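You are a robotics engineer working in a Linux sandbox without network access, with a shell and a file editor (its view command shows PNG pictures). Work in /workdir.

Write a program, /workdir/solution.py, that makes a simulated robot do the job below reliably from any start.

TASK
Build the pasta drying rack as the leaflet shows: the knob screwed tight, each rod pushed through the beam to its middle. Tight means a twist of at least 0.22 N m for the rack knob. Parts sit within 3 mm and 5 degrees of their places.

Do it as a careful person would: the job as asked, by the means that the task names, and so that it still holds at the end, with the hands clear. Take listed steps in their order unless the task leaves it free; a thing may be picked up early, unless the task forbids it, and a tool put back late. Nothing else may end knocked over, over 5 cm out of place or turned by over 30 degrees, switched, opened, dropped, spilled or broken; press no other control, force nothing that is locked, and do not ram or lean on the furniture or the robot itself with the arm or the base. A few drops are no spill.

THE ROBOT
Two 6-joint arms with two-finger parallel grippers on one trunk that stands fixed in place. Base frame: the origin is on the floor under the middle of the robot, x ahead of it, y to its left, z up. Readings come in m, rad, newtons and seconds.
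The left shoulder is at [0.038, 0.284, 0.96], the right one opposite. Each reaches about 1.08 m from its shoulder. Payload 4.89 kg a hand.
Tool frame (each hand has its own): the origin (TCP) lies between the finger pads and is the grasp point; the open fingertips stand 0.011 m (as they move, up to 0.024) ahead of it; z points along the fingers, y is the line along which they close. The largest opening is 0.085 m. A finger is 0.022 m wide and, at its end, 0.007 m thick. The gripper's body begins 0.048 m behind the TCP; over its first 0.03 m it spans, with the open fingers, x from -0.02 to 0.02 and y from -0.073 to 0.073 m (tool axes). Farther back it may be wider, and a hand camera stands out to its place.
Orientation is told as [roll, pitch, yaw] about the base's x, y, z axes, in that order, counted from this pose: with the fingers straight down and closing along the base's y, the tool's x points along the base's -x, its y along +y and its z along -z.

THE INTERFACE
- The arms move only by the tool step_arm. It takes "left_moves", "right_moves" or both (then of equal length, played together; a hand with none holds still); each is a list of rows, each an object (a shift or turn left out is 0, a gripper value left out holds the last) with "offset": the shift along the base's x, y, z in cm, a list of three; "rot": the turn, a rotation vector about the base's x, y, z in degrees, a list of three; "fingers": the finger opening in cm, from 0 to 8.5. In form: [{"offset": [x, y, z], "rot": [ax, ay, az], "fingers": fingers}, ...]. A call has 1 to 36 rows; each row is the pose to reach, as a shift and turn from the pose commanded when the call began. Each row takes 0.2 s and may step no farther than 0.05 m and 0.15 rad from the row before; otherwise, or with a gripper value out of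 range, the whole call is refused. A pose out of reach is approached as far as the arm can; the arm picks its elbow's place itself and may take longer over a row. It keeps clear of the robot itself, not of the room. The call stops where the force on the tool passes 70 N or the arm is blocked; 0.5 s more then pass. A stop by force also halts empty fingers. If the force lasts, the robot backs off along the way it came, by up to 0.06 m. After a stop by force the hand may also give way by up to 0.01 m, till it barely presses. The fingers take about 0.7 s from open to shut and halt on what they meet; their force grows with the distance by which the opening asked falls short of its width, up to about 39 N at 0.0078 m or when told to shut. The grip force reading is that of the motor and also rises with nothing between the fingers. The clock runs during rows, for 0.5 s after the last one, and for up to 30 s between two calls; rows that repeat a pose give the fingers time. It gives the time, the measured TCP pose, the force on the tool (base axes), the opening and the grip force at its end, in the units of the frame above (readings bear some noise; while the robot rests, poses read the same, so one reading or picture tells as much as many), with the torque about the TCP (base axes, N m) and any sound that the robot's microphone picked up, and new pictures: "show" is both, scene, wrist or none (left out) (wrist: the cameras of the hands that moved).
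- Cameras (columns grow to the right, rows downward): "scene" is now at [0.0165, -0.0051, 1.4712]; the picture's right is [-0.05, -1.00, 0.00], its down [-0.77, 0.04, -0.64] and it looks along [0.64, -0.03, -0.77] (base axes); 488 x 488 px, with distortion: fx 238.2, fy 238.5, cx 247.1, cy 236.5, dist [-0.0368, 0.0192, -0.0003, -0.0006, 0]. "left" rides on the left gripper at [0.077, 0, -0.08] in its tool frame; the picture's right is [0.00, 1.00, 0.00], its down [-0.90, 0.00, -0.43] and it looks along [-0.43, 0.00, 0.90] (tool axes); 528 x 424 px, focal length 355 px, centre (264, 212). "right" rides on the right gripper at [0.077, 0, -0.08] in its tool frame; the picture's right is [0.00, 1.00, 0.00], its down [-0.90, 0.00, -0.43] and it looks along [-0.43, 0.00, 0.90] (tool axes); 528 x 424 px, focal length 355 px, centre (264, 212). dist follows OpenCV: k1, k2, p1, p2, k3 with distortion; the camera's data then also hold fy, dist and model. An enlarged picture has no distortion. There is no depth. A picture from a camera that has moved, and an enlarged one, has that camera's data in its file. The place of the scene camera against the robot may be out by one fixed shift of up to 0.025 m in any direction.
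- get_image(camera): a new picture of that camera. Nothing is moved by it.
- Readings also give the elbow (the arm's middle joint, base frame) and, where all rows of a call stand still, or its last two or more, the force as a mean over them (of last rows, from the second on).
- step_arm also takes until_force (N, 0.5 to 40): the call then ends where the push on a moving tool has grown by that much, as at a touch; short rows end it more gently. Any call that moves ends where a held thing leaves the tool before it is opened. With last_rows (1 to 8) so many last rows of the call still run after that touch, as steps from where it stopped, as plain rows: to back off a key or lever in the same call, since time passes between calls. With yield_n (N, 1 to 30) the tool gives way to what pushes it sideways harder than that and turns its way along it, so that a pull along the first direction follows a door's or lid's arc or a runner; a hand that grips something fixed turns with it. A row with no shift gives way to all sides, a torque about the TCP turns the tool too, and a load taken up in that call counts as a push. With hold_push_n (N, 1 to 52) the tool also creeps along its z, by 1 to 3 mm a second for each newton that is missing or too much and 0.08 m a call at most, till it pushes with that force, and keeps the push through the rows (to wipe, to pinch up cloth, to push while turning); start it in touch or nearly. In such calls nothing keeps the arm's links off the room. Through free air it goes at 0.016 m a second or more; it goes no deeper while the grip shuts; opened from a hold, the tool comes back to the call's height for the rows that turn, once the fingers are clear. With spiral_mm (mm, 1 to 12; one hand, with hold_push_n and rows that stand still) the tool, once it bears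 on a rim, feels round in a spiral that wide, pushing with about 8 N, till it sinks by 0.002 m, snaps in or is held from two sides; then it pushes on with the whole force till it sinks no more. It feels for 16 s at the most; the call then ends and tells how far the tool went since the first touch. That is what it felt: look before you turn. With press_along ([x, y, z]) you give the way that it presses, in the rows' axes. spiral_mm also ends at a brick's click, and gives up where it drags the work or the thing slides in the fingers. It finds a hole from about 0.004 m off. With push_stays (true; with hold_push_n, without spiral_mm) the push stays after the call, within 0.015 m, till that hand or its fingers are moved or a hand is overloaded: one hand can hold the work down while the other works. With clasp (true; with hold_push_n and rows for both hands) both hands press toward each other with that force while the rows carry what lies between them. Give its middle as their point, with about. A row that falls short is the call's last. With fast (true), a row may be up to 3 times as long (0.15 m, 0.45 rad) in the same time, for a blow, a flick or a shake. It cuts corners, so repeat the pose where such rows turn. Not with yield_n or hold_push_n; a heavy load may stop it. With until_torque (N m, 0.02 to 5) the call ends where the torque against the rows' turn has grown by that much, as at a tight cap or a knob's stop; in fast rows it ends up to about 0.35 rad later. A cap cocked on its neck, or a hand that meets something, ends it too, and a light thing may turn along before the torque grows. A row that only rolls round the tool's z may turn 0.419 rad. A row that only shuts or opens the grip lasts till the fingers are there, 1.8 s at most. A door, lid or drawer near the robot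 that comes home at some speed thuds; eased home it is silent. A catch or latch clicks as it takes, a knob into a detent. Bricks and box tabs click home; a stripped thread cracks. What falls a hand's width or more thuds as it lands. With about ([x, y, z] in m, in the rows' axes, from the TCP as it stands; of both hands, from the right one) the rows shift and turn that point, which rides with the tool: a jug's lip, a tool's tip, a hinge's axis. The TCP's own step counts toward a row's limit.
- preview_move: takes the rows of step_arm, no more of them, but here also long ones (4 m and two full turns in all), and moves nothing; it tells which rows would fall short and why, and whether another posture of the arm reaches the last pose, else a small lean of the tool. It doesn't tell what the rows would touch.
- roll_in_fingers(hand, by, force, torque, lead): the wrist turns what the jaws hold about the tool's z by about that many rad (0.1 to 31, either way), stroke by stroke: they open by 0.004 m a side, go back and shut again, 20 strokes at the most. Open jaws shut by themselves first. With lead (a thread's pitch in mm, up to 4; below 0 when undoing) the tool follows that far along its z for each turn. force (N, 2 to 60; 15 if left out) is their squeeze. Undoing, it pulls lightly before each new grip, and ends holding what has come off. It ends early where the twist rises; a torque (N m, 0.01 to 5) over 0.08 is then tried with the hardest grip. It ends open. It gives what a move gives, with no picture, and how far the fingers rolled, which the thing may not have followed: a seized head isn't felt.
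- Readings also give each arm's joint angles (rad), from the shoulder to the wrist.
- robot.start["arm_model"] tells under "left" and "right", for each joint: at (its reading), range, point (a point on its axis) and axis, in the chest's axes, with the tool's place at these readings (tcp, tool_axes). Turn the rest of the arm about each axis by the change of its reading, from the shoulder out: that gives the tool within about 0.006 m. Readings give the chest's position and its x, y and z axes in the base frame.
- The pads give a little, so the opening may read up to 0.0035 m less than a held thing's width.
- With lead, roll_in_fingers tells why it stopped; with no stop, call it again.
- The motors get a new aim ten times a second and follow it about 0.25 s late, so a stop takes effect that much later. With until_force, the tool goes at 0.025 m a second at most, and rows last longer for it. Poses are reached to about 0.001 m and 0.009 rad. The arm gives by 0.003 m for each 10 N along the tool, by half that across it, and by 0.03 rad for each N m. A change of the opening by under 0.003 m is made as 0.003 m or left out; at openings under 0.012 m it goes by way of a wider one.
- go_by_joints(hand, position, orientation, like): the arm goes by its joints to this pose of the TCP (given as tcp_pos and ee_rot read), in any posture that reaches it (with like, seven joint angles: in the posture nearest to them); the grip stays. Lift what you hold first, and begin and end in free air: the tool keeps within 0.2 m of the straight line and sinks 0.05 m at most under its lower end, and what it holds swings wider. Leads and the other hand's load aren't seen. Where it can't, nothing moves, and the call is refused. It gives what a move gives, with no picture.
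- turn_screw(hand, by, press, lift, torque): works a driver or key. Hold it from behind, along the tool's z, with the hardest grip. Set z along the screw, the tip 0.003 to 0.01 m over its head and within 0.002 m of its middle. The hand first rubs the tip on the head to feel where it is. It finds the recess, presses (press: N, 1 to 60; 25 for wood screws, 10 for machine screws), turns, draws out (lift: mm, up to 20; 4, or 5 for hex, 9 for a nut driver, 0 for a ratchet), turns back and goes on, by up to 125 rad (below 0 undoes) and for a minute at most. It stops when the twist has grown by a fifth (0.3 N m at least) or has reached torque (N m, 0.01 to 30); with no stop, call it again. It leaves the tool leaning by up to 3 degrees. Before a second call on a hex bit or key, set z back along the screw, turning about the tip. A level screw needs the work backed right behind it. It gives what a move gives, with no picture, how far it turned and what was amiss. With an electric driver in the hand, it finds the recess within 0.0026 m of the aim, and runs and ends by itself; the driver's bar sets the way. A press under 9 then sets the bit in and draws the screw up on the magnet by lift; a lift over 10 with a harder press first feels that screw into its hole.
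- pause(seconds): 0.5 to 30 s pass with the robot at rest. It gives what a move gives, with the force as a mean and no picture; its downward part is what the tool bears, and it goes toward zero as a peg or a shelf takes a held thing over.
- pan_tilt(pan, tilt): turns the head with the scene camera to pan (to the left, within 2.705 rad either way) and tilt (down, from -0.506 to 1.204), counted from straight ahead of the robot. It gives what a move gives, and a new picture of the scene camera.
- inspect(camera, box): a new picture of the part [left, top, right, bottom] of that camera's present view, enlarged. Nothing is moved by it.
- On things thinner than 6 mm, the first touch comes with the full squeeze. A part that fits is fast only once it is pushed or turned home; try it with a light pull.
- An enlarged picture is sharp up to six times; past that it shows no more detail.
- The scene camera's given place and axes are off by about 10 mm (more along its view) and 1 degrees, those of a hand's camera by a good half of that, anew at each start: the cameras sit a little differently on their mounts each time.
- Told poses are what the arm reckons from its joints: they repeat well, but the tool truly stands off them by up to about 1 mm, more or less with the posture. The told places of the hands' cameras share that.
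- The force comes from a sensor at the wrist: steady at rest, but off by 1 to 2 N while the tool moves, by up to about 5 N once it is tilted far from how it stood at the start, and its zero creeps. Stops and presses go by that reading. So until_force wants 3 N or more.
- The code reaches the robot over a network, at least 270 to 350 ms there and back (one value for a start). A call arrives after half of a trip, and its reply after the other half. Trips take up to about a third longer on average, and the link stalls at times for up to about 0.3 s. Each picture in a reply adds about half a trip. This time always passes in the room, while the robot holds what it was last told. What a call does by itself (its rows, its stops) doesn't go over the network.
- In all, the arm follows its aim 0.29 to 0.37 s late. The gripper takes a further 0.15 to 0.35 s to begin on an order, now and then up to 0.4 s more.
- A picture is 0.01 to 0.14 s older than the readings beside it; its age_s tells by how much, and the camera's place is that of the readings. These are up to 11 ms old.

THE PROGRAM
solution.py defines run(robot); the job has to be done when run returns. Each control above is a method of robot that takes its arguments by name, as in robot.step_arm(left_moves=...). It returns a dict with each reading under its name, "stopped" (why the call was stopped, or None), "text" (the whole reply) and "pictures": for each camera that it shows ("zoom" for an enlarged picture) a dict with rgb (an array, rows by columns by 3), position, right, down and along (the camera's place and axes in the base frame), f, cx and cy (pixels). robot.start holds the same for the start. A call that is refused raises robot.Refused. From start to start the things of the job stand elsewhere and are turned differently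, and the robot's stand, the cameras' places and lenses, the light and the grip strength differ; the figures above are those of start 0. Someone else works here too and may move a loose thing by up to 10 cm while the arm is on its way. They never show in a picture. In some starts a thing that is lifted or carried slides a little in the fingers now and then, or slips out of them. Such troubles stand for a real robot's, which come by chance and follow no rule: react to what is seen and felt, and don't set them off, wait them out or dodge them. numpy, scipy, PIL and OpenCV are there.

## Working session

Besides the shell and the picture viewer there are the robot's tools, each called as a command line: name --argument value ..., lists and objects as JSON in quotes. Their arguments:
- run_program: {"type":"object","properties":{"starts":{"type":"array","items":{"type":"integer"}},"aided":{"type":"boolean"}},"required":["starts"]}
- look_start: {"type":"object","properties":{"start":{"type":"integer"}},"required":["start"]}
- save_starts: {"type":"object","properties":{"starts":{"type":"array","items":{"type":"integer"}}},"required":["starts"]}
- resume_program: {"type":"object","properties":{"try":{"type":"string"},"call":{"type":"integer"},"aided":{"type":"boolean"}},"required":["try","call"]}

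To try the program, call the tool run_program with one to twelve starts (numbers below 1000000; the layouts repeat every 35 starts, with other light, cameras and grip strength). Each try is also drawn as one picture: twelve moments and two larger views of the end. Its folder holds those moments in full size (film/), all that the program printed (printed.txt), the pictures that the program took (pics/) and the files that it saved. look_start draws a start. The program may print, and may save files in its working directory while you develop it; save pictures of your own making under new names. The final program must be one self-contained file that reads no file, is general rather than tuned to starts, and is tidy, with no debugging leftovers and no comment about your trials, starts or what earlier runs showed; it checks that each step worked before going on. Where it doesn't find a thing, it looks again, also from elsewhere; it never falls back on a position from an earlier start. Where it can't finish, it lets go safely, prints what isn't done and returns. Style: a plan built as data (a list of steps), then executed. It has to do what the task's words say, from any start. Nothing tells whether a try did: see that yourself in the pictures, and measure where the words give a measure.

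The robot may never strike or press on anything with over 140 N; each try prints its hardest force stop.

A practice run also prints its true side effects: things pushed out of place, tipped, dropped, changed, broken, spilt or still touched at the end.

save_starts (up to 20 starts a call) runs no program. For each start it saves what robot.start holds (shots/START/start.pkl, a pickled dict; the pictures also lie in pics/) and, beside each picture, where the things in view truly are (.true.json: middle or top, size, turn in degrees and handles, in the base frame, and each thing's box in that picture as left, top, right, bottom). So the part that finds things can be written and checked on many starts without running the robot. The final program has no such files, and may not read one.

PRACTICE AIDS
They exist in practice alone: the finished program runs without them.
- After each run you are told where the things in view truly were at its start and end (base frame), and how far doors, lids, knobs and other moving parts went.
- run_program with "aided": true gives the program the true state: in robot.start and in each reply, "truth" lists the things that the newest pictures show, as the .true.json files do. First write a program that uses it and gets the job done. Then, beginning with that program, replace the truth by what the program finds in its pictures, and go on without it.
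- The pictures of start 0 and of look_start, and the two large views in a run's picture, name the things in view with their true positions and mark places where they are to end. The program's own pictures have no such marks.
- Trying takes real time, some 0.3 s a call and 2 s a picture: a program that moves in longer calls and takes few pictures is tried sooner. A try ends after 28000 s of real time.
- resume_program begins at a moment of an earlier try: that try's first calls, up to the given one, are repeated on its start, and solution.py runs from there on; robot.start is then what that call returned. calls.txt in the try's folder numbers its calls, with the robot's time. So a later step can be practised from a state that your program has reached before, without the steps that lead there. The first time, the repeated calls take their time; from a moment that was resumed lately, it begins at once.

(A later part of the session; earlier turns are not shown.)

```bash
cd /workdir; cat dev/t_stat.py; cat dev/lg.sh; cat dev/vl.py; ls runs/024_start49 | head -20; cat dev/x_drop.py dev/x_keys.py; cat dev/dry.py
```

```text
import sys,glob,re,collections
import numpy as np
d=collections.defaultdict(list)
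for g in sys.argv[1:]:
  for f in sorted(glob.glob(f'/workdir/runs/{g}/log.txt')):
    for l in open(f):
        m=re.search(r'fit f(\d+)_\d+_(\S+) S (\S+) W (\S+) (\d+)',l)
        if m: d[m[2]].append((float(m[3]),float(m[4]),int(m[5]),f.split('/')[-2][:3]+'_'+f.split('/')[-2][9:]+':'+m[1]))
for k,v in sorted(d.items()):
    a=np.array([x[:3] for x in v]); v.sort(key=lambda x:min(x[:2]))
    print(f'{k:20s} n={len(v):3d} med S {np.median(a[:,0]):.2f} W {np.median(a[:,1]):.2f} cnt {np.median(a[:,2]):.0f} worst:',' '.join(f'{x[0]:.2f}/{x[1]:.2f}({x[3]})' for x in v[:4]))
# lg.sh run_start from to [all]
f=/workdir/runs/$1/log.txt
awk -F'[][]' -v a=$2 -v b=$3 '$2>=a && $2<=b' $f | sed 's/step_arm //; s/right_moves/R/; s/left_moves/L/; s/(\(right\|left\) hand).*//; s/  */ /g' | if [ -z "$4" ]; then grep -v '^\[[0-9]*\] \(L=\|R=\|pause\)' ; else sed 's/ M \[[^]]*\] o/ o/'; fi | cut -c1-${W:-170}
"""loads the program's names and saved views"""
import sys,os,pickle,time,glob
G=globals(); exec(compile(''.join(open(f'/workdir/dev/{f}.py').read() for f in 'a_geom b_vision c_parts d_arm e_hand f_find g_bench h_steps'.split()),'sol','exec'),G)
np.set_printoptions(precision=3,suppress=True,linewidth=170)
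KINDS={k.name:k for k in (BASE,REST,BEAM,POST,ROD,KNOB,SPACER)}
def load(p):
    d=pickle.load(open(p if p.startswith('/') else '/workdir/runs/'+p,'rb'))
    v=View(dict(rgb=cv2.imdecode(d['png'],1),f=d['f'],cx=d['cx'],cy=d['cy']),d['camera'],d['tool'],placed(d['tool'],finger_screens(d['opening'])))
    return v,d
def P6(T): return '%s %s'%(np.round(T[:3,3]*1000,1),np.round(np.degrees(rotvec(T)),1))
def show(view,items=(),scale=1.5):
    img=cv2.resize(view.rgb.clip(0,255).astype(np.uint8),None,fx=scale,fy=scale,interpolation=cv2.INTER_CUBIC)
    for (o,f),col in zip(items,[(255,0,255),(0,255,255),(255,0,0),(0,0,255)]*9):
        for p in visible_outline(view,o,f)[1]:
            cv2.circle(img,tuple(int(k) for k in np.round(((p+0.5)*scale-0.5)*8)),7,col,-1,cv2.LINE_AA,3)
    return img
def save(imgs,cols=2,name='/workdir/pics/m.png'):
    imgs=list(imgs); imgs+=[imgs[0]*0]*(-len(imgs)%cols)
    cv2.imwrite(name,np.vstack([np.hstack(imgs[k:k+cols]) for k in range(0,len(imgs),cols)])[...,::-1])
calls.txt
ck000.pkl
ck010.pkl
ck020.pkl
ck027.pkl
ck029.pkl
ck056.pkl
ck070.pkl
ck091.pkl
ck114.pkl
ck136.pkl
ck161.pkl
ck206.pkl
ck225.pkl
ck237.pkl
ck246.pkl
ck281.pkl
ck310.pkl
ck338.pkl
ck375.pkl


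# ---- dev: drop experiment (own releases) on some starts
def toss(bench, side, goal, rng):
    hand = bench.hands[side]; play = Hand.play; got = []
    def rec(self, tools, opening=None, **o):
        if self is hand and self.held: got.extend(tools); return None
        return play(self, tools, opening, **o)
    Hand.play = rec
    try: bench.go(side, goal)
    finally: Hand.play = play
    n = int(np.clip(rng.uniform(0.3, 1.1) * len(got), 4, len(got)))
    tools = (got + [got[-1]] * 3)[:n]
    if len(tools) > 26: hand.play(tools[:-20]); tools = tools[-20:]
    way = [t @ inv(hand.offset) for t in tools]
    rows = [{"offset": (100 * (to[:3, 3] - hand.aim[:3, 3])).tolist(), "rot": np.degrees(rotvec(to @ inv(hand.aim))).tolist()} for to in way]
    rows[-4]['fingers'] = 100 * (hand.held.width + 0.005)
    kind, hand.held = hand.held, None
    hand.call('step_arm', **{side + '_moves': rows})
    hand.aim = hand.told
    log('TOSS', kind.name, 'from', np.round(hand.tool[:3, 3], 3))
    for k in range(2):
        hand.call('pause', seconds=1.5)
    return kind.name, hand.tool[:3, 3]
def drops(robot, rng):
    bench = Bench(robot)
    for step in PLAN[:[s.title for s in PLAN].index('lay the beam on the post')]:
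        if not attempt(robot, bench, step): return
    Bench.go.__defaults__ = (None, bench.clutter()[1:])
    out = []
    for seat in (BEAM_SEAT, SPACER_SEAT, KNOB_SEAT, ROD_SEATS[0], ROD_SEATS[3]):
        try:
            pick = None
            for _ in range(3):
                pick = plan_fetch(bench, seat)
                if pick and take(bench, pick): break
            hand = bench.hands[seat.side]
            if not hand.held: continue
            goal = bench.place(seat) @ shift(ROD_WAY[0][0], 0, ROD_WAY[0][1]) @ inv(hand.grip) if seat.kind is ROD else \
                shift(z=seat.entry + seat.hover + 0.012) @ bench.place(seat) @ inv(hand.grip) @ shift(0, SIDE_STEP, -0.005)
            out.append(toss(bench, seat.side, goal, rng))
        except Trouble as t:
            print(t); attempt(robot, bench, PLAN[0])
    pickle.dump(out, open('tossed.pkl', 'wb'))
    log('VIEWS')
    for side, *view in LOOKOUTS[0] + LOOKOUTS[1]:
        bench.go(side, hand_pose(*view), OPEN, bench.clutter()).look()
    c = bench.rack[:3, 3] * (1, 1, 0) + bench.top * Z
    for side, yaw in (('left', -70), ('left', 0), ('right', 70)):
        try: bench.go(side, pose(c) @ turn(Z, yaw) @ hand_pose((-0.17, 0, 0.22), 0, -10), OPEN, bench.clutter()).look()
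        except Trouble as t: print(t)
    for t in [t for t in DEV['last'] if t['name'] in ('rack knob', 'rack beam', 'spacer ring')]:
        for dy in (0, 0.05):
            try: bench.go('left', hand_pose(np.array(t['centre']) + (0, dy, 0.09), -20), OPEN, bench.clutter()[1:]).look()
            except Trouble as e: print(e)
    park(bench)
_run2 = run
def run(robot):
    key = int(abs(robot.start['left_tcp_pos'][0] * 1e4 + robot.start['right_tcp_pos'][1] * 1e5))
    if key in KEYS: return drops(robot, np.random.default_rng(key))
    _run2(robot)
KEYS = [29613, 33652, 33058, 30701, 20540, 35210, 22435]
"""Runs the program against a perfect kinematic robot without pictures, on the surveyed layouts."""
import sys,os,pickle,time,traceback
G={}; exec(compile(''.join(open(f'/workdir/dev/{f}.py').read() for f in 'a_geom b_vision c_parts d_arm e_hand f_find g_bench h_steps'.split()),'sol','exec'),G); globals().update(G)
np.set_printoptions(precision=3,suppress=True,linewidth=170)
KINDS={k.name:k for k in (BASE,REST,BEAM,POST,ROD,KNOB,SPACER)}
class Fake:
    class Refused(Exception): pass
    def __init__(s,rd):
        s.start=rd; s.rd=dict(rd); s.arm={h:Arm(rd['arm_model'][h],rd['chest position']) for h in('left','right')}
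        s.T={h:pose(rd[h+'_tcp_pos'],Rotation.from_euler('xyz',rd[h+'_ee_rot']).as_matrix())@DOWN for h in s.arm}
        s.t=0; s.pics=0; s.width=0; s.tq=0; s.notes=[]; s.floor=None; s.least=9
    def reply(s,**k):
        for h,T in s.T.items():
            s.rd[h+'_tcp_pos']=T[:3,3].tolist(); s.rd[h+'_ee_rot']=Rotation.from_matrix((T@DOWN)[:3,:3]).as_euler('xyz').tolist()
            s.rd[h+'_joint angles']=np.insert(s.arm[h].solve([T])[0][0],2,0).tolist(); s.rd[h+'_torque']=[0,0,s.tq]; s.rd[h+'_mean force']=[0,0,0]
        s.t+=0.85
        return {**s.rd,'stopped':None,'text':'',**k}
    def step_arm(s,**kw):
        for h in s.T:
            T0=s.T[h]; assert len(kw.get(h+'_moves',[]))<=36
            for r in kw.get(h+'_moves',[]):
                T=pose(T0[:3,3]+np.array(r.get('offset',[0,0,0]))/100,cv2.Rodrigues(np.radians(r.get('rot',[0.,0,0])))[0]@T0[:3,:3])
                d,a=gap(T,s.T[h]); assert d<0.05 and a<8.59,(d,a)
                s.t+=max(0.2,d/0.025 if 'until_force' in kw else 0)
                if 'hold_push_n' in kw: s.tq+=a*0.01
                q,ok=s.arm[h].solve([T])
                if not ok[0]: s.notes.append(f'OUT OF REACH {h} {T[:3,3]} {q}')
                s.least=min(s.least,q[0,2])
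                s.T[h]=T
                if 'fingers' in r: s.rd[h+'_opening']=r['fingers']/100 or (0.024 if h=='left' and T[2,2]>-0.3 else s.width)
        return s.reply()
    def pause(s,**kw): return s.reply()
    def roll_in_fingers(s,**kw): s.t+=160; return s.reply(stopped='twist')
    def pic(s,h):
        C=s.T[h]@NOMINAL_MOUNT; s.pics+=1; s.t+=0.5
        return dict(rgb=np.zeros((424,528,3),np.uint8),f=355,cx=264,cy=212,position=C[:3,3],right=C[:3,0],down=C[:3,1],along=C[:3,2])
    def get_image(s,camera): return dict(pictures={camera:s.pic(camera)},text='',stopped=None)
    def inspect(s,camera,box): return dict(pictures={'zoom':s.pic(camera)},text='',stopped=None)
G['track']=lambda o,v,guess,*a:Fit(guess,1.0,1.0,100)
G['rod_offset']=lambda *a:0.0
G['find_mount']=lambda shots:(NOMINAL_MOUNT,1.0)
_close,_carry=close_on,carry
def P(T): return '(%.2f %.2f %d)'%(T[0,3],T[1,3],heading(T[:,0]))
def dry(st,lay=None,verbose=False):
    lay=lay or pickle.load(open(f'/workdir/dev/lay/{st}.pkl','rb'))
    r=Fake(pickle.load(open(f'/workdir/shots/{st}/start.pkl','rb'))); B=[]; snaps=[]
    def stock(b,views):
        if b.edges is None:
            B.append(b); b.top,b.edges,b.back=lay['top'],lay['edges'],lay['back']; b.loose=[Thing(KINDS[n],p) for n,p in lay['loose']]
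            snaps.append([(t.kind.name,t.pose) for t in b.loose])
        elif b.rack is not None and not b.built and not b.lying(BASE): b.loose.append(Thing(BASE,b.place(BASE_SEAT)))
        return []
    Bench.take_stock=stock
    def close(hand,kind,place,grasp):
        r.width=kind.width; r.tq=0; _close(hand,kind,place,grasp)
        tilt=np.degrees(np.arccos(min(1,-hand.tool[2,2])))+0.3
        if kind is ROD: r.notes.append('r%d%s'%(tilt,'' if grasp.opening>0.025 else '!%d'%(1000*grasp.opening)))
        elif grasp.opening<FINGERS[kind][0][1]: r.notes.append('tight')
        if kind is POST and abs(tilt-45)<1 and B[0].built and len(snaps)==1: snaps.append([(t.kind.name,t.pose) for t in B[0].loose]+[('base',B[0].place(BASE_SEAT))])
    def car(b,p):
        r.notes.append('%s:%s%d>%s'%(p.thing.kind.name[:4],p.side[0],np.degrees(np.arccos(-p.grasp.tool[2,2])),P(p.goal))); _carry(b,p)
    G['close_on'],G['carry']=close,car
    out=[]; G['print']=lambda *a:out.append(' '.join(map(str,a)))
    t0=time.process_time(); run(r)
    print(st,'t%d pics%d cpu%d elbow%.2f'%(r.t,r.pics,time.process_time()-t0,r.least),'site',P(B[0].rack) if B[0].rack is not None else None,*r.notes[:16],*[o for o in out[:3] if 'is built' not in o],flush=True)
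    pickle.dump((snaps,lay['edges']),open(f'/tmp/snap{st}.pkl','wb'))
    return not out[:-1] and 'is built' in out[-1]
if __name__=='__main__':
    for st in map(int,sys.argv[1:]): dry(st)
```

```bash
cd /workdir && grep -h "rod offset" runs/024_start*/log.txt | awk '{printf "%s ", $4} END {print ""}' | fold -w 200; for s in 49 39; do grep -n -B12 "PRINT push" runs/024_start$s/log.txt | cut -c1-220; done
```

```text
0.7 1.6 0.4 0.4 1.8 0.2 0.8 -0.5 0.9 0.4 0.4 0.4 0.7 -0.4 1.2 1.0 1.5 0.1 1.2 1.6 0.2 0.9 1.3 0.9 0.1 2.0 0.3 0.8 1.8 -0.4 1.0 1.2 1.6 0.0 0.8 0.9 0.0 0.8 1.6 0.5 1.3 1.0 2.6 0.2 1.1 0.7 1.9 0.6 1.4 0
.8 0.2 0.9 0.5 0.9 1.8 0.7 1.3 -0.5 -0.2 0.7 0.9 0.4 1.2 -0.8 -0.2 0.9 0.8 0.3 0.8 0.5 1.1 2.5 -0.1 1.1 0.3 0.8 0.4 1.1 0.1 1.2 0.7 0.2 -0.2 1.4 0.8 1.3 0.3 0.2 -0.1 1.5 1.1 1.8 0.4 1.4 1.1 1.0 0.8 2.
0 0.7 1.3 -1.1 0.8 1.2 0.9 1.2 1.3 -0.9 -0.5 -1.5 -0.2 -0.9 -0.2 -0.7 -1.0 -0.5 0.2 -0.5 -0.2 -0.5 -0.4 2.3 0.7 1.4 1.8 0.3 3.2 0.4 0.9 0.0 1.1 1.5 0.1 0.6 0.7 0.6 1.2 1.9 -0.2 2.7 -0.2 1.8 0.1 
314-[218] TRUE drying rod [0.847, -0.329, 0.816] 26.0 95
315-[219]   fit f219_056_regard_rod S 0.96 W 0.98 121 moved mm [0.9 0.  1.3] deg [ 0.  -5.2  0. ]
316-[220]     step_arm right_moves=26 t 607.6 at [ 0.7403 -0.0278  1.1411] F [0.5 0.5 0.7] M [-0.11  0.13  0.06] o 0.0097 30.1 
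317-[220] TRUE drying rod [0.746, -0.022, 1.128] -13.0 96
318-[221]     step_arm right_moves=3 t 609.2 at [ 0.7245 -0.0283  1.1146] F [-0.1  1.1  0.4] M [-0.13  0.02  0.01] o 0.0097 29.4 
319-[221] TRUE drying rod [0.73, -0.023, 1.101] -26.0 93
320-[222]   fit f222_068_regard_rod S 0.71 W 0.90 122 moved mm [-0.5 -0.   0.3] deg [-0.  -2.5 -0. ]
321-[222]   fit f222_069_find_beam_beam S 0.99 W 0.99 359 moved mm [2.4 0.2 0. ] deg [-0.4  0.2  0.1] at [0.7618 0.0596 0.9751] -45.9
322-[223]     step_arm right_moves=14 t 621.2 at [ 0.6831 -0.0726  0.9957] F [-0.3  0.5  0.2] M [-0.07 -0.02  0.03] o 0.0097 29.4 
323-[223] TRUE drying rod [0.688, -0.068, 0.982] -43.0 90
324-[225]   fit f225_071_regard_rod S 0.97 W 0.97 188 moved mm [ 0.6  0.  -0.6] deg [-0.   0.1 -0. ]
325-[225]   fit f225_072_find_beam_beam S 0.00 W 0.00 7 moved mm [0. 0. 0.] deg [-0.  0. -0.] at [0.7618 0.0596 0.9751] -45.9
326:[225] PRINT push the first inner rod to its middle: the beam isn't where it was
327-[235] TRUE rod rest [0.793, -0.427, 0.748] -74.0 0
328-[236]     step_arm right_moves=7 t 678.3 at [ 0.7335 -0.4365  0.829 ] F [-0.4  1.  -1.6] M [-0.2  -0.12  0.03] o 0.0099 35.3 
329-[236] TRUE drying rod [0.736, -0.445, 0.817] 17.0 90
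330-[237]   fit f237_077_regard_rod S 1.00 W 1.00 82 moved mm [-0.5 -0.1  0.6] deg [0.1 0.1 0.1]
331-[238]     step_arm right_moves=26 t 685.1 at [ 0.7253 -0.0309  1.1149] F [-0.8  0.3  0.4] M [-0.05 -0.14 -0.07] o 0.0099 34.9 
332-[238] TRUE drying rod [0.731, -0.025, 1.1] 93.0 82
333-[239]   fit f239_079_regard_rod S 0.96 W 0.94 85 moved mm [0.8 0.1 1.8] deg [-0.1 -7.4 -0.1]
334-[239]   fit f239_080_find_beam_beam S 0.98 W 0.98 379 moved mm [ 0.4  1.4 -0.3] deg [0.2 0.  0.2] at [0.7609 0.0605 0.9755] -45.0
335-[240]     step_arm right_moves=15 t 690.4 at [ 0.6829 -0.0728  0.9962] F [-0.4  0.9  0. ] M [-0.12 -0.1  -0.07] o 0.0099 34.2 
336-[240] TRUE drying rod [0.688, -0.068, 0.981] 129.0 89
337-[242]   fit f242_082_regard_rod S 0.98 W 0.99 104 moved mm [-0.2  0.   0.2] deg [-0. -0. -0.]
338-[242]   fit f242_083_find_beam_beam S 0.00 W 0.00 7 moved mm [0. 0. 0.] deg [ 0. -0. -0.] at [0.7609 0.0605 0.9755] -45.0
339:[242] PRINT push the first inner rod to its middle: the beam isn't where it was
```

```bash
cd /workdir && cat dev/pm.py; python dev/pm.py pics/m.png 2 0.8 runs/024_start49/f222_068* runs/024_start49/f225_07[12]* runs/024_start39/f242_083*; python dev/t_stat.py '024_start*' | cut -c1-200
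```

```text
import sys,pickle
from PIL import Image, ImageDraw
out=sys.argv[1]; cols=int(sys.argv[2]); sc=float(sys.argv[3]); fs=sys.argv[4:]
ims=[Image.fromarray(pickle.load(open(f,'rb'))['pic']['rgb']) if f.endswith('pkl') else Image.open(f).convert('RGB') for f in fs]
ims=[i.resize((int(i.size[0]*sc),int(i.size[1]*sc)),Image.LANCZOS) for i in ims]
w=max(i.size[0] for i in ims); h=max(i.size[1] for i in ims)
M=Image.new('RGB',(w*cols,h*((len(ims)+cols-1)//cols)))
for k,i in enumerate(ims):
    ImageDraw.Draw(i).text((2,2),fs[k].split('/')[-1],fill=(255,0,255))
    M.paste(i,((k%cols)*w,(k//cols)*h))
M.save(out)
aim_at_socket_base   n= 21 med S 0.86 W 0.57 cnt 244 worst: 0.69/0.43(024_50:100) 0.82/0.43(024_52:085) 0.86/0.46(024_39:129) 0.87/0.47(024_53:147)
find_beam_beam       n=241 med S 0.97 W 0.97 cnt 168 worst: 0.00/0.00(024_39:242) 0.00/0.00(024_49:225) 0.80/0.73(024_48:290) 0.84/0.75(024_46:188)
locate_base          n= 33 med S 0.99 W 0.98 cnt 245 worst: 0.74/0.75(024_50:062) 0.84/0.84(024_50:031) 0.84/0.85(024_50:050) 0.88/0.88(024_53:104)
locate_beam          n= 30 med S 1.00 W 1.00 cnt 178 worst: 0.85/0.20(024_47:051) 0.85/0.20(024_47:061) 0.84/0.20(024_47:071) 0.86/0.20(024_47:081)
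locate_knob          n= 17 med S 0.94 W 0.93 cnt 112 worst: 0.90/0.84(024_51:146) 0.89/0.85(024_46:143) 0.92/0.88(024_48:164) 0.92/0.89(024_39:181)
locate_post          n= 27 med S 0.99 W 0.98 cnt 210 worst: 0.75/0.84(024_40:035) 0.79/0.87(024_39:046) 0.88/0.93(024_39:104) 0.88/0.92(024_48:035)
locate_rod           n= 69 med S 0.99 W 0.99 cnt 151 worst: 0.95/0.97(024_46:194) 0.96/0.97(024_53:375) 0.97/0.98(024_45:338) 0.97/0.99(024_49:283)
locate_spacer        n= 16 med S 0.75 W 0.66 cnt 99 worst: 0.57/0.50(024_46:124) 0.75/0.53(024_50:208) 0.66/0.56(024_49:116) 0.67/0.59(024_39:059)
regard_base          n= 21 med S 0.91 W 0.92 cnt 138 worst: 0.73/0.72(024_50:057) 0.76/0.73(024_50:055) 0.74/0.80(024_48:055) 0.80/0.80(024_48:057)
regard_beam          n= 57 med S 1.00 W 0.99 cnt 85 worst: 0.84/0.75(024_40:112) 0.89/0.83(024_39:151) 0.88/0.84(024_40:118) 0.89/0.85(024_39:157)
regard_knob          n= 43 med S 0.91 W 0.89 cnt 102 worst: 0.83/0.76(024_52:140) 0.87/0.79(024_54:162) 0.87/0.80(024_39:186) 0.84/0.80(024_52:146)
regard_post          n= 71 med S 0.99 W 0.99 cnt 103 worst: 0.91/0.76(024_48:109) 0.95/0.76(024_50:140) 0.95/0.79(024_50:159) 0.92/0.80(024_50:086)
regard_rod           n=208 med S 0.95 W 0.96 cnt 122 worst: 0.92/0.61(024_53:385) 0.69/0.94(024_49:262) 0.71/0.90(024_49:222) 0.97/0.72(024_48:290)
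regard_spacer        n= 41 med S 0.90 W 0.88 cnt 101 worst: 0.80/0.72(024_46:063) 0.81/0.82(024_50:213) 0.85/0.81(024_53:181) 0.89/0.82(024_45:076)
sight_crown          n= 33 med S 0.79 W 0.77 cnt 367 worst: 0.63/0.52(024_40:154) 0.72/0.63(024_54:166) 0.70/0.68(024_50:240) 0.75/0.69(024_45:160)
sight_knob           n= 11 med S 0.87 W 0.85 cnt 268 worst: 0.82/0.81(024_39:209) 0.83/0.82(024_46:168) 0.83/0.83(024_53:226) 0.86/0.84(024_40:169)
```

View /workdir/pics/m.png

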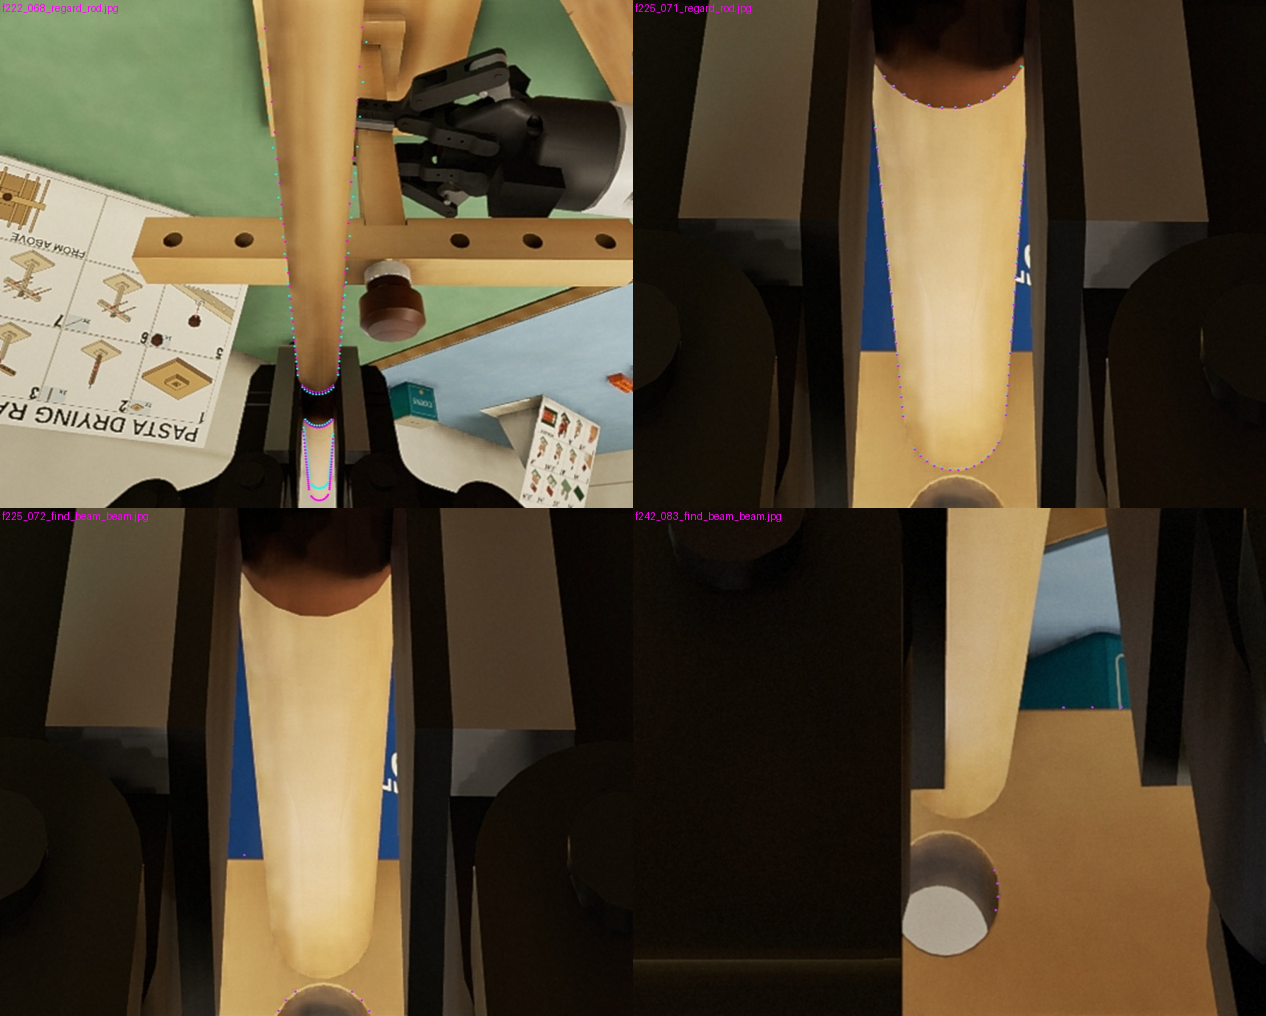

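```bash
cd /workdir && W=190 sh dev/lg.sh 024_start50 62 135 all | grep -v "STEP" | head -120
```

```text
[62] fit f062_032_locate_base S 0.74 W 0.75 229 moved mm [ 0.2 -0.5 -0.1] deg [0. 0. 0.5] at [0.7605 0.0598 0.7387] 45.5
[62] take post left cost 2.0 opening 0.045 spin mm [0. 0. 0.] deg [0. 0. 0.] goal False
[63] R=26 t 170.5 at [ 0.5552 -0.5256 1.0967] F [ 0.3 0.3 -0.7] o 0.0851 0.1 
[64] R=5 t 172.5 at [ 0.4999 -0.5504 1.0998] F [ 0. -0.2 -0.9] o 0.0851 0.1 
[65] L=16 t 176.8 at [0.7557 0.4197 0.8194] F [-1.8 0.9 1.1] o 0.0851 0.0 
[66] fit f066_033_locate_post S 0.99 W 0.98 200 moved mm [-1.6 -0.6 0.1] deg [0. 0. 0.4] at [0.681 0.2865 0.7509] 60.4
[67] L=3 t 178.9 at [0.7396 0.391 0.7897] F [-0.7 0.8 0.7] o 0.0451 0.1 
[68] L=4 until_force=6 t 181.7 at [0.728 0.3693 0.7654] F [-0.7 1. 0.7] o 0.0451 0.0 
[69] L=1 t 184.2 at [0.7279 0.3693 0.7655] F [-1.2 0.7 0.8] o 0.024 29.0 
[70] L=7 t 186.2 at [0.7272 0.3695 0.8202] F [-1.7 0.3 0.1] o 0.0 23.3 stopped in row 6 
[70] TRUE rack post [0.749, 0.408, 0.752] -29.0 90
[70] PRINT stand the post in the socket: the post slipped out of the fingers
[71] L=1 t 187.4 at [0.7276 0.3694 0.8242] F [-1.4 -0.1 0. ] o 0.0 23.1 
[72] L=17 t 191.8 at [0.5016 0.5507 1.1005] F [ 0.4 0.2 -0.1] o 0.0851 0.0 
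[73] R=14 t 195.7 at [ 0.7596 -0.3303 1.1397] F [-0.6 0. -0.8] o 0.0851 0.1 
[75] R=14 t 200.0 at [ 0.5008 -0.5507 1.1004] F [ 0.4 -0.3 -0.4] o 0.0851 0.0 
[76] L=14 t 203.8 at [0.7606 0.3305 1.1407] F [-0.1 1.3 -0.1] o 0.0851 0.1 
[78] L=12 t 207.7 at [0.7198 0.0322 1.1396] F [-0.2 0.4 0.2] o 0.0851 0.1 
[79] stock top 0.7388 missing [] base [0.759 0.057 0.739] 45; rod rest [ 0.818 -0.354 0.739] 105; beam [0.876 0.219 0.739] 166; post [0.679 0.285 0.751] 60; rod [ 0.801 -0.359 0.756] 105; ro
[79] take post left cost 2.0 opening 0.045 spin mm [0. 0. 0.] deg [0. 0. 0.] goal False
[80] L=19 t 216.8 at [0.7521 0.4176 0.8217] F [-1.3 0.1 0.5] o 0.0851 0.0 
[81] fit f081_034_locate_post S 0.98 W 0.95 198 moved mm [ 0. -1.7 0. ] deg [0. 0. 0.1] at [0.6809 0.2845 0.7508] 60.8
[82] L=3 t 218.9 at [0.7384 0.3894 0.7894] F [-1.1 0.9 1.4] o 0.0451 0.1 
[83] L=4 until_force=6 t 221.7 at [0.7262 0.3673 0.7649] F [-1.2 0.6 0.9] o 0.0451 0.2 
[84] L=1 t 224.2 at [0.7262 0.3673 0.7649] F [-1.7 0.5 1.3] o 0.024 28.5 
[85] L=7 t 226.6 at [0.7262 0.3673 0.8247] F [-0.7 0.1 -1.6] o 0.024 28.3 
[85] TRUE rack post [0.749, 0.408, 0.812] -29.0 90
[86] fit f086_036_regard_post S 0.92 W 0.80 86 moved mm [-0.1 0. -1.7] deg [ 0. -0. -0.1]
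[87] L=26 t 234.0 at [0.7499 0.0663 0.9093] F [ 0.3 2.4 -0.5] o 0.024 28.6 
[87] TRUE rack post [0.759, 0.057, 0.956] -135.0 0
[88] fit f088_038_regard_post S 1.00 W 1.00 86 moved mm [-0.6 -0.1 3.5] deg [-0.1 0.2 0.1]
[89] L=5 t 236.5 at [0.7478 0.0698 0.8805] F [0.2 2.4 0. ] o 0.024 29.1 
[89] TRUE rack post [0.757, 0.061, 0.927] -135.0 0
[91] fit f091_040_regard_post S 0.99 W 1.00 133 moved mm [-0.1 0. -0.1] deg [ 0.1 0.4 -0.1]
[91] fit f091_041_aim_at_socket_base S 0.70 W 0.55 240 moved mm [0.8 1.1 0.2] deg [-0. 0.1 0. ] at [0.7602 0.0576 0.7389] -44.6
[92] L=4 t 239.7 at [0.7498 0.0702 0.8718] F [-0.2 2.7 -0.1] o 0.024 28.7 
[92] TRUE rack post [0.759, 0.061, 0.918] -135.0 0
[93] L=4 t 241.6 at [0.7499 0.0701 0.8716] F [ 0. 2.1 -0.1] o 0.024 28.7 
[94] L=4 t 243.4 at [0.7492 0.07 0.8717] F [0.1 2.5 0.5] o 0.024 28.2 
[95] L=4 t 245.2 at [0.7493 0.0699 0.8714] F [0.1 2.3 0.1] o 0.024 29.0 
[96] L=13 until_force=5 t 247.0 at [0.7502 0.0693 0.8654] F [ 0.3 2.1 -1.1] o 0.024 29.1 stopped in row 5 
[96] TRUE rack post [0.759, 0.061, 0.912] -135.0 1
[97] L=4 t 248.8 at [0.7499 0.0698 0.8809] F [-0.1 2.2 -1.5] o 0.024 28.3 
[97] TRUE rack post [0.758, 0.061, 0.928] -135.0 1
[98] L=4 t 250.6 at [0.7499 0.0699 0.8809] F [ 0.2 2.3 -1.6] o 0.024 28.5 
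[100] fit f100_043_regard_post S 1.00 W 1.00 130 moved mm [-0.4 -0. 0.3] deg [-0. 0.4 0. ]
[100] fit f100_044_aim_at_socket_base S 0.69 W 0.43 229 moved mm [-0.8 0.3 0.3] deg [-0. 0. -0.] at [0.7598 0.0584 0.7392] -44.6
[101] L=4 t 253.9 at [0.7488 0.071 0.8722] F [-0.1 2.1 0.2] o 0.024 28.2 
[101] TRUE rack post [0.757, 0.062, 0.919] -135.0 1
[102] L=13 until_force=5 t 255.7 at [0.7494 0.0703 0.8658] F [ 0. 2.1 -0.7] o 0.024 28.9 stopped in row 5 
[102] TRUE rack post [0.758, 0.062, 0.913] -135.0 1
[103] L=3 t 257.3 at [0.7486 0.0713 0.8805] F [-0.5 2.3 -0.6] o 0.024 29.1 
[103] TRUE rack post [0.757, 0.063, 0.927] -135.0 1
[104] L=4 t 259.1 at [0.7486 0.0713 0.8804] F [-0.5 2.1 -1. ] o 0.024 29.0 
[106] fit f106_046_regard_post S 1.00 W 1.00 130 moved mm [-0.2 -0. 0.1] deg [-0. 0.2 0. ]
[106] fit f106_047_aim_at_socket_base S 0.72 W 0.63 245 moved mm [-0.7 -0. -0.3] deg [ 0. -0. 0.1] at [0.7593 0.0588 0.739 ] -44.5
[107] L=4 t 262.4 at [0.7485 0.0702 0.8717] F [ 0.3 1.9 -0.3] o 0.024 28.4 
[107] TRUE rack post [0.757, 0.062, 0.919] -135.0 1
[108] L=4 t 264.2 at [0.749 0.0712 0.8714] F [-0.4 2.3 -0.2] o 0.024 29.0 
[109] L=4 t 266.0 at [0.748 0.0713 0.8716] F [ 0.1 2.5 -0.3] o 0.024 28.9 
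[110] L=4 t 267.8 at [0.7491 0.0699 0.8717] F [ 0. 2.4 -0.6] o 0.024 28.9 
[111] L=13 until_force=5 t 269.6 at [0.7486 0.0706 0.8655] F [ 1.4 1.7 -1.5] o 0.024 28.9 stopped in row 5 
[111] TRUE rack post [0.757, 0.062, 0.912] -135.0 1
[112] L=3 t 271.2 at [0.7471 0.0722 0.8802] F [-0.4 2.6 -1.2] o 0.024 28.7 
[112] TRUE rack post [0.756, 0.064, 0.927] -135.0 1
[113] L=4 t 273.0 at [0.7471 0.0722 0.88 ] F [-0.4 2.3 -1. ] o 0.024 29.0 
[115] fit f115_049_regard_post S 1.00 W 1.00 131 moved mm [ 0. 0. -0.] deg [ 0. -0.1 0. ]
[115] fit f115_050_aim_at_socket_base S 0.72 W 0.56 242 moved mm [-0.4 0. 0. ] deg [-0. 0. -0.] at [0.7591 0.0591 0.739 ] -44.5
[116] L=4 t 276.2 at [0.7463 0.0731 0.8717] F [-0.1 2. -0.2] o 0.024 28.6 
[116] TRUE rack post [0.755, 0.065, 0.918] -135.0 1
[117] L=4 t 278.0 at [0.7467 0.0724 0.8713] F [ 0.1 2.3 -0.3] o 0.024 29.3 
[118] L=13 until_force=5 t 279.8 at [0.7473 0.0716 0.8665] F [1.4 0.7 1.7] o 0.024 28.5 stopped in row 5 
[118] TRUE rack post [0.755, 0.064, 0.914] -135.0 2
[119] L=3 t 281.4 at [0.7472 0.0721 0.8805] F [-0.1 2.3 -1.3] o 0.024 29.1 
[119] TRUE rack post [0.756, 0.064, 0.927] -135.0 1
[120] L=4 t 283.2 at [0.7472 0.0721 0.8805] F [-0.1 2.4 -1.1] o 0.024 28.9 
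[122] fit f122_052_regard_post S 1.00 W 1.00 131 moved mm [-0.1 -0. 0.1] deg [0. 0.1 0. ]
[122] fit f122_053_aim_at_socket_base S 0.71 W 0.56 248 moved mm [0.3 0.2 0.1] deg [ 0. -0. -0.] at [0.7595 0.059 0.7391] -44.5
[123] L=4 t 286.4 at [0.7487 0.0725 0.8721] F [ 0.4 2.5 -0.5] o 0.024 28.4 
[123] TRUE rack post [0.757, 0.064, 0.919] -135.0 1
[124] L=4 t 288.3 at [0.7478 0.0726 0.8717] F [-0.2 2.2 -0.4] o 0.024 28.7 
[125] L=4 t 290.1 at [0.7479 0.0725 0.872 ] F [ 0.3 2.6 -0.6] o 0.024 28.5 
[126] L=13 until_force=5 t 291.9 at [0.7485 0.0718 0.8655] F [ 0.5 0.9 -2.2] o 0.024 28.5 stopped in row 5 
[126] TRUE pasta rack base [0.759, 0.061, 0.758] 135.0 0
[126] TRUE rack post [0.757, 0.064, 0.912] -135.0 2
[127] L=3 t 293.5 at [0.7474 0.0722 0.8805] F [-0.2 2.3 -1.1] o 0.024 28.8 
[127] TRUE rack post [0.756, 0.064, 0.927] -135.0 1
[128] L=4 t 295.3 at [0.7474 0.072 0.8807] F [-0.2 2.5 -1.1] o 0.024 29.1 
[130] fit f130_055_regard_post S 1.00 W 1.00 130 moved mm [0. 0. 0.] deg [ 0. -0.1 -0. ]
[130] fit f130_056_aim_at_socket_base S 0.71 W 0.54 245 moved mm [-0.6 0. 0. ] deg [-0. 0. -0.1] at [0.7591 0.0595 0.7391] -44.6
[131] L=4 t 298.6 at [0.7469 0.0719 0.8719] F [-0.1 2.3 0. ] o 0.024 28.8 
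[131] TRUE rack post [0.755, 0.063, 0.919] -135.0 1
[132] L=4 t 300.4 at [0.747 0.0718 0.8717] F [0.2 2.2 0.2] o 0.024 28.9 
[133] L=13 until_force=5 t 302.2 at [0.7471 0.0712 0.8663] F [0.8 2.1 1.5] o 0.024 28.9 stopped in row 5 
[133] TRUE rack post [0.755, 0.063, 0.913] -135.0 1
[134] L=3 t 303.8 at [0.7471 0.072 0.8802] F [-0.1 2.1 -1.4] o 0.024 28.4 
[134] TRUE rack post [0.755, 0.064, 0.927] -135.0 1
[134] PRINT stand the post in the socket: the post doesn't go home
[135] L=1 t 305.0 at [0.7471 0.072 0.8803] F [-0.2 1.8 -1.3] o 0.024 28.3 
```

```bash
cd /workdir && python dev/pm.py pics/m.png 2 0.85 runs/024_start50/f091_041* runs/024_start50/f091_040* runs/024_start50/f062_032* runs/024_start50/f1[56]*aim_at_socket*; W=190 sh dev/lg.sh 024_start50 135 175 | grep -v "STEP" | head -40; grep mount runs/024_start50/log.txt
```

```text
[137] fit f137_058_regard_post S 1.00 W 1.00 86 moved mm [-0. 0. 0.2] deg [-0. 0.1 0. ]
[138] TRUE rack post [0.816, 0.396, 0.87] -40.0 74
[139] TRUE rack post [0.748, 0.407, 0.806] -29.0 89
[140] fit f140_070_regard_post S 0.95 W 0.76 85 moved mm [ 0.3 -0. 0.9] deg [ 0.1 -0.7 -0.2]
[141] TRUE rack post [0.749, 0.409, 0.768] -29.0 89
[142] TRUE rack post [0.75, 0.409, 0.752] -29.0 90
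[152] stock top 0.7388 missing [] base [0.757 0.059 0.739] 45; rod rest [ 0.818 -0.354 0.739] 105; beam [0.876 0.218 0.739] 166; post [0.68 0.286 0.751] 60; rod [ 0.878 -0.338 0.756] 105; ro
[152] take post left cost 2.0 opening 0.045 spin mm [0. 0. 0.] deg [0. 0. 0.] goal False
[154] fit f154_071_locate_post S 1.00 W 0.96 198 moved mm [ 0. -1.7 0.1] deg [ 0. 0. -0.] at [0.6816 0.2856 0.7509] 60.8
[158] TRUE rack post [0.749, 0.409, 0.811] -29.0 90
[159] fit f159_083_regard_post S 0.95 W 0.79 86 moved mm [-0.5 0.1 -1.9] deg [-0. 0.5 -0. ]
[160] TRUE rack post [0.764, 0.053, 0.952] -135.0 7
[161] fit f161_085_regard_post S 0.98 W 0.97 93 moved mm [ 1.4 -0.1 6.9] deg [ 0. 6.7 -0.1]
[162] TRUE rack post [0.756, 0.061, 0.927] -135.0 1
[164] fit f164_087_regard_post S 1.00 W 1.00 138 moved mm [-0.4 -0. 0.3] deg [-0. 0.7 -0. ]
[164] fit f164_088_aim_at_socket_base S 0.61 W 0.67 211 moved mm [4. 1.9 1. ] deg [-0.1 1.8 -0.4] at [0.7615 0.0572 0.7398] -45.1
[165] TRUE rack post [0.764, 0.056, 0.918] -135.0 2
[167] TRUE rack post [0.764, 0.056, 0.914] -135.0 2
[168] TRUE rack post [0.764, 0.056, 0.928] -135.0 2
[171] fit f171_090_regard_post S 1.00 W 1.00 138 moved mm [-0.1 -0. 0.2] deg [0. 0.2 0. ]
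[171] fit f171_091_aim_at_socket_base S 0.70 W 0.65 225 moved mm [-4. 0.2 -0.5] deg [-0.1 -1.5 0.1] at [0.7588 0.0602 0.7394] -45.0
[172] TRUE rack post [0.757, 0.063, 0.919] -135.0 0
[173] TRUE rack post [0.757, 0.063, 0.915] -135.0 0
[174] TRUE rack post [0.757, 0.063, 0.927] -135.0 0
[10] mount S 0.99 mm [-3.9  2.7 -1. ] deg [ 0.1 -0.7  0.3]
[20] mount S 0.89 mm [-2.2  2.7  8.3] deg [-0.4  0.4  0.2]
```

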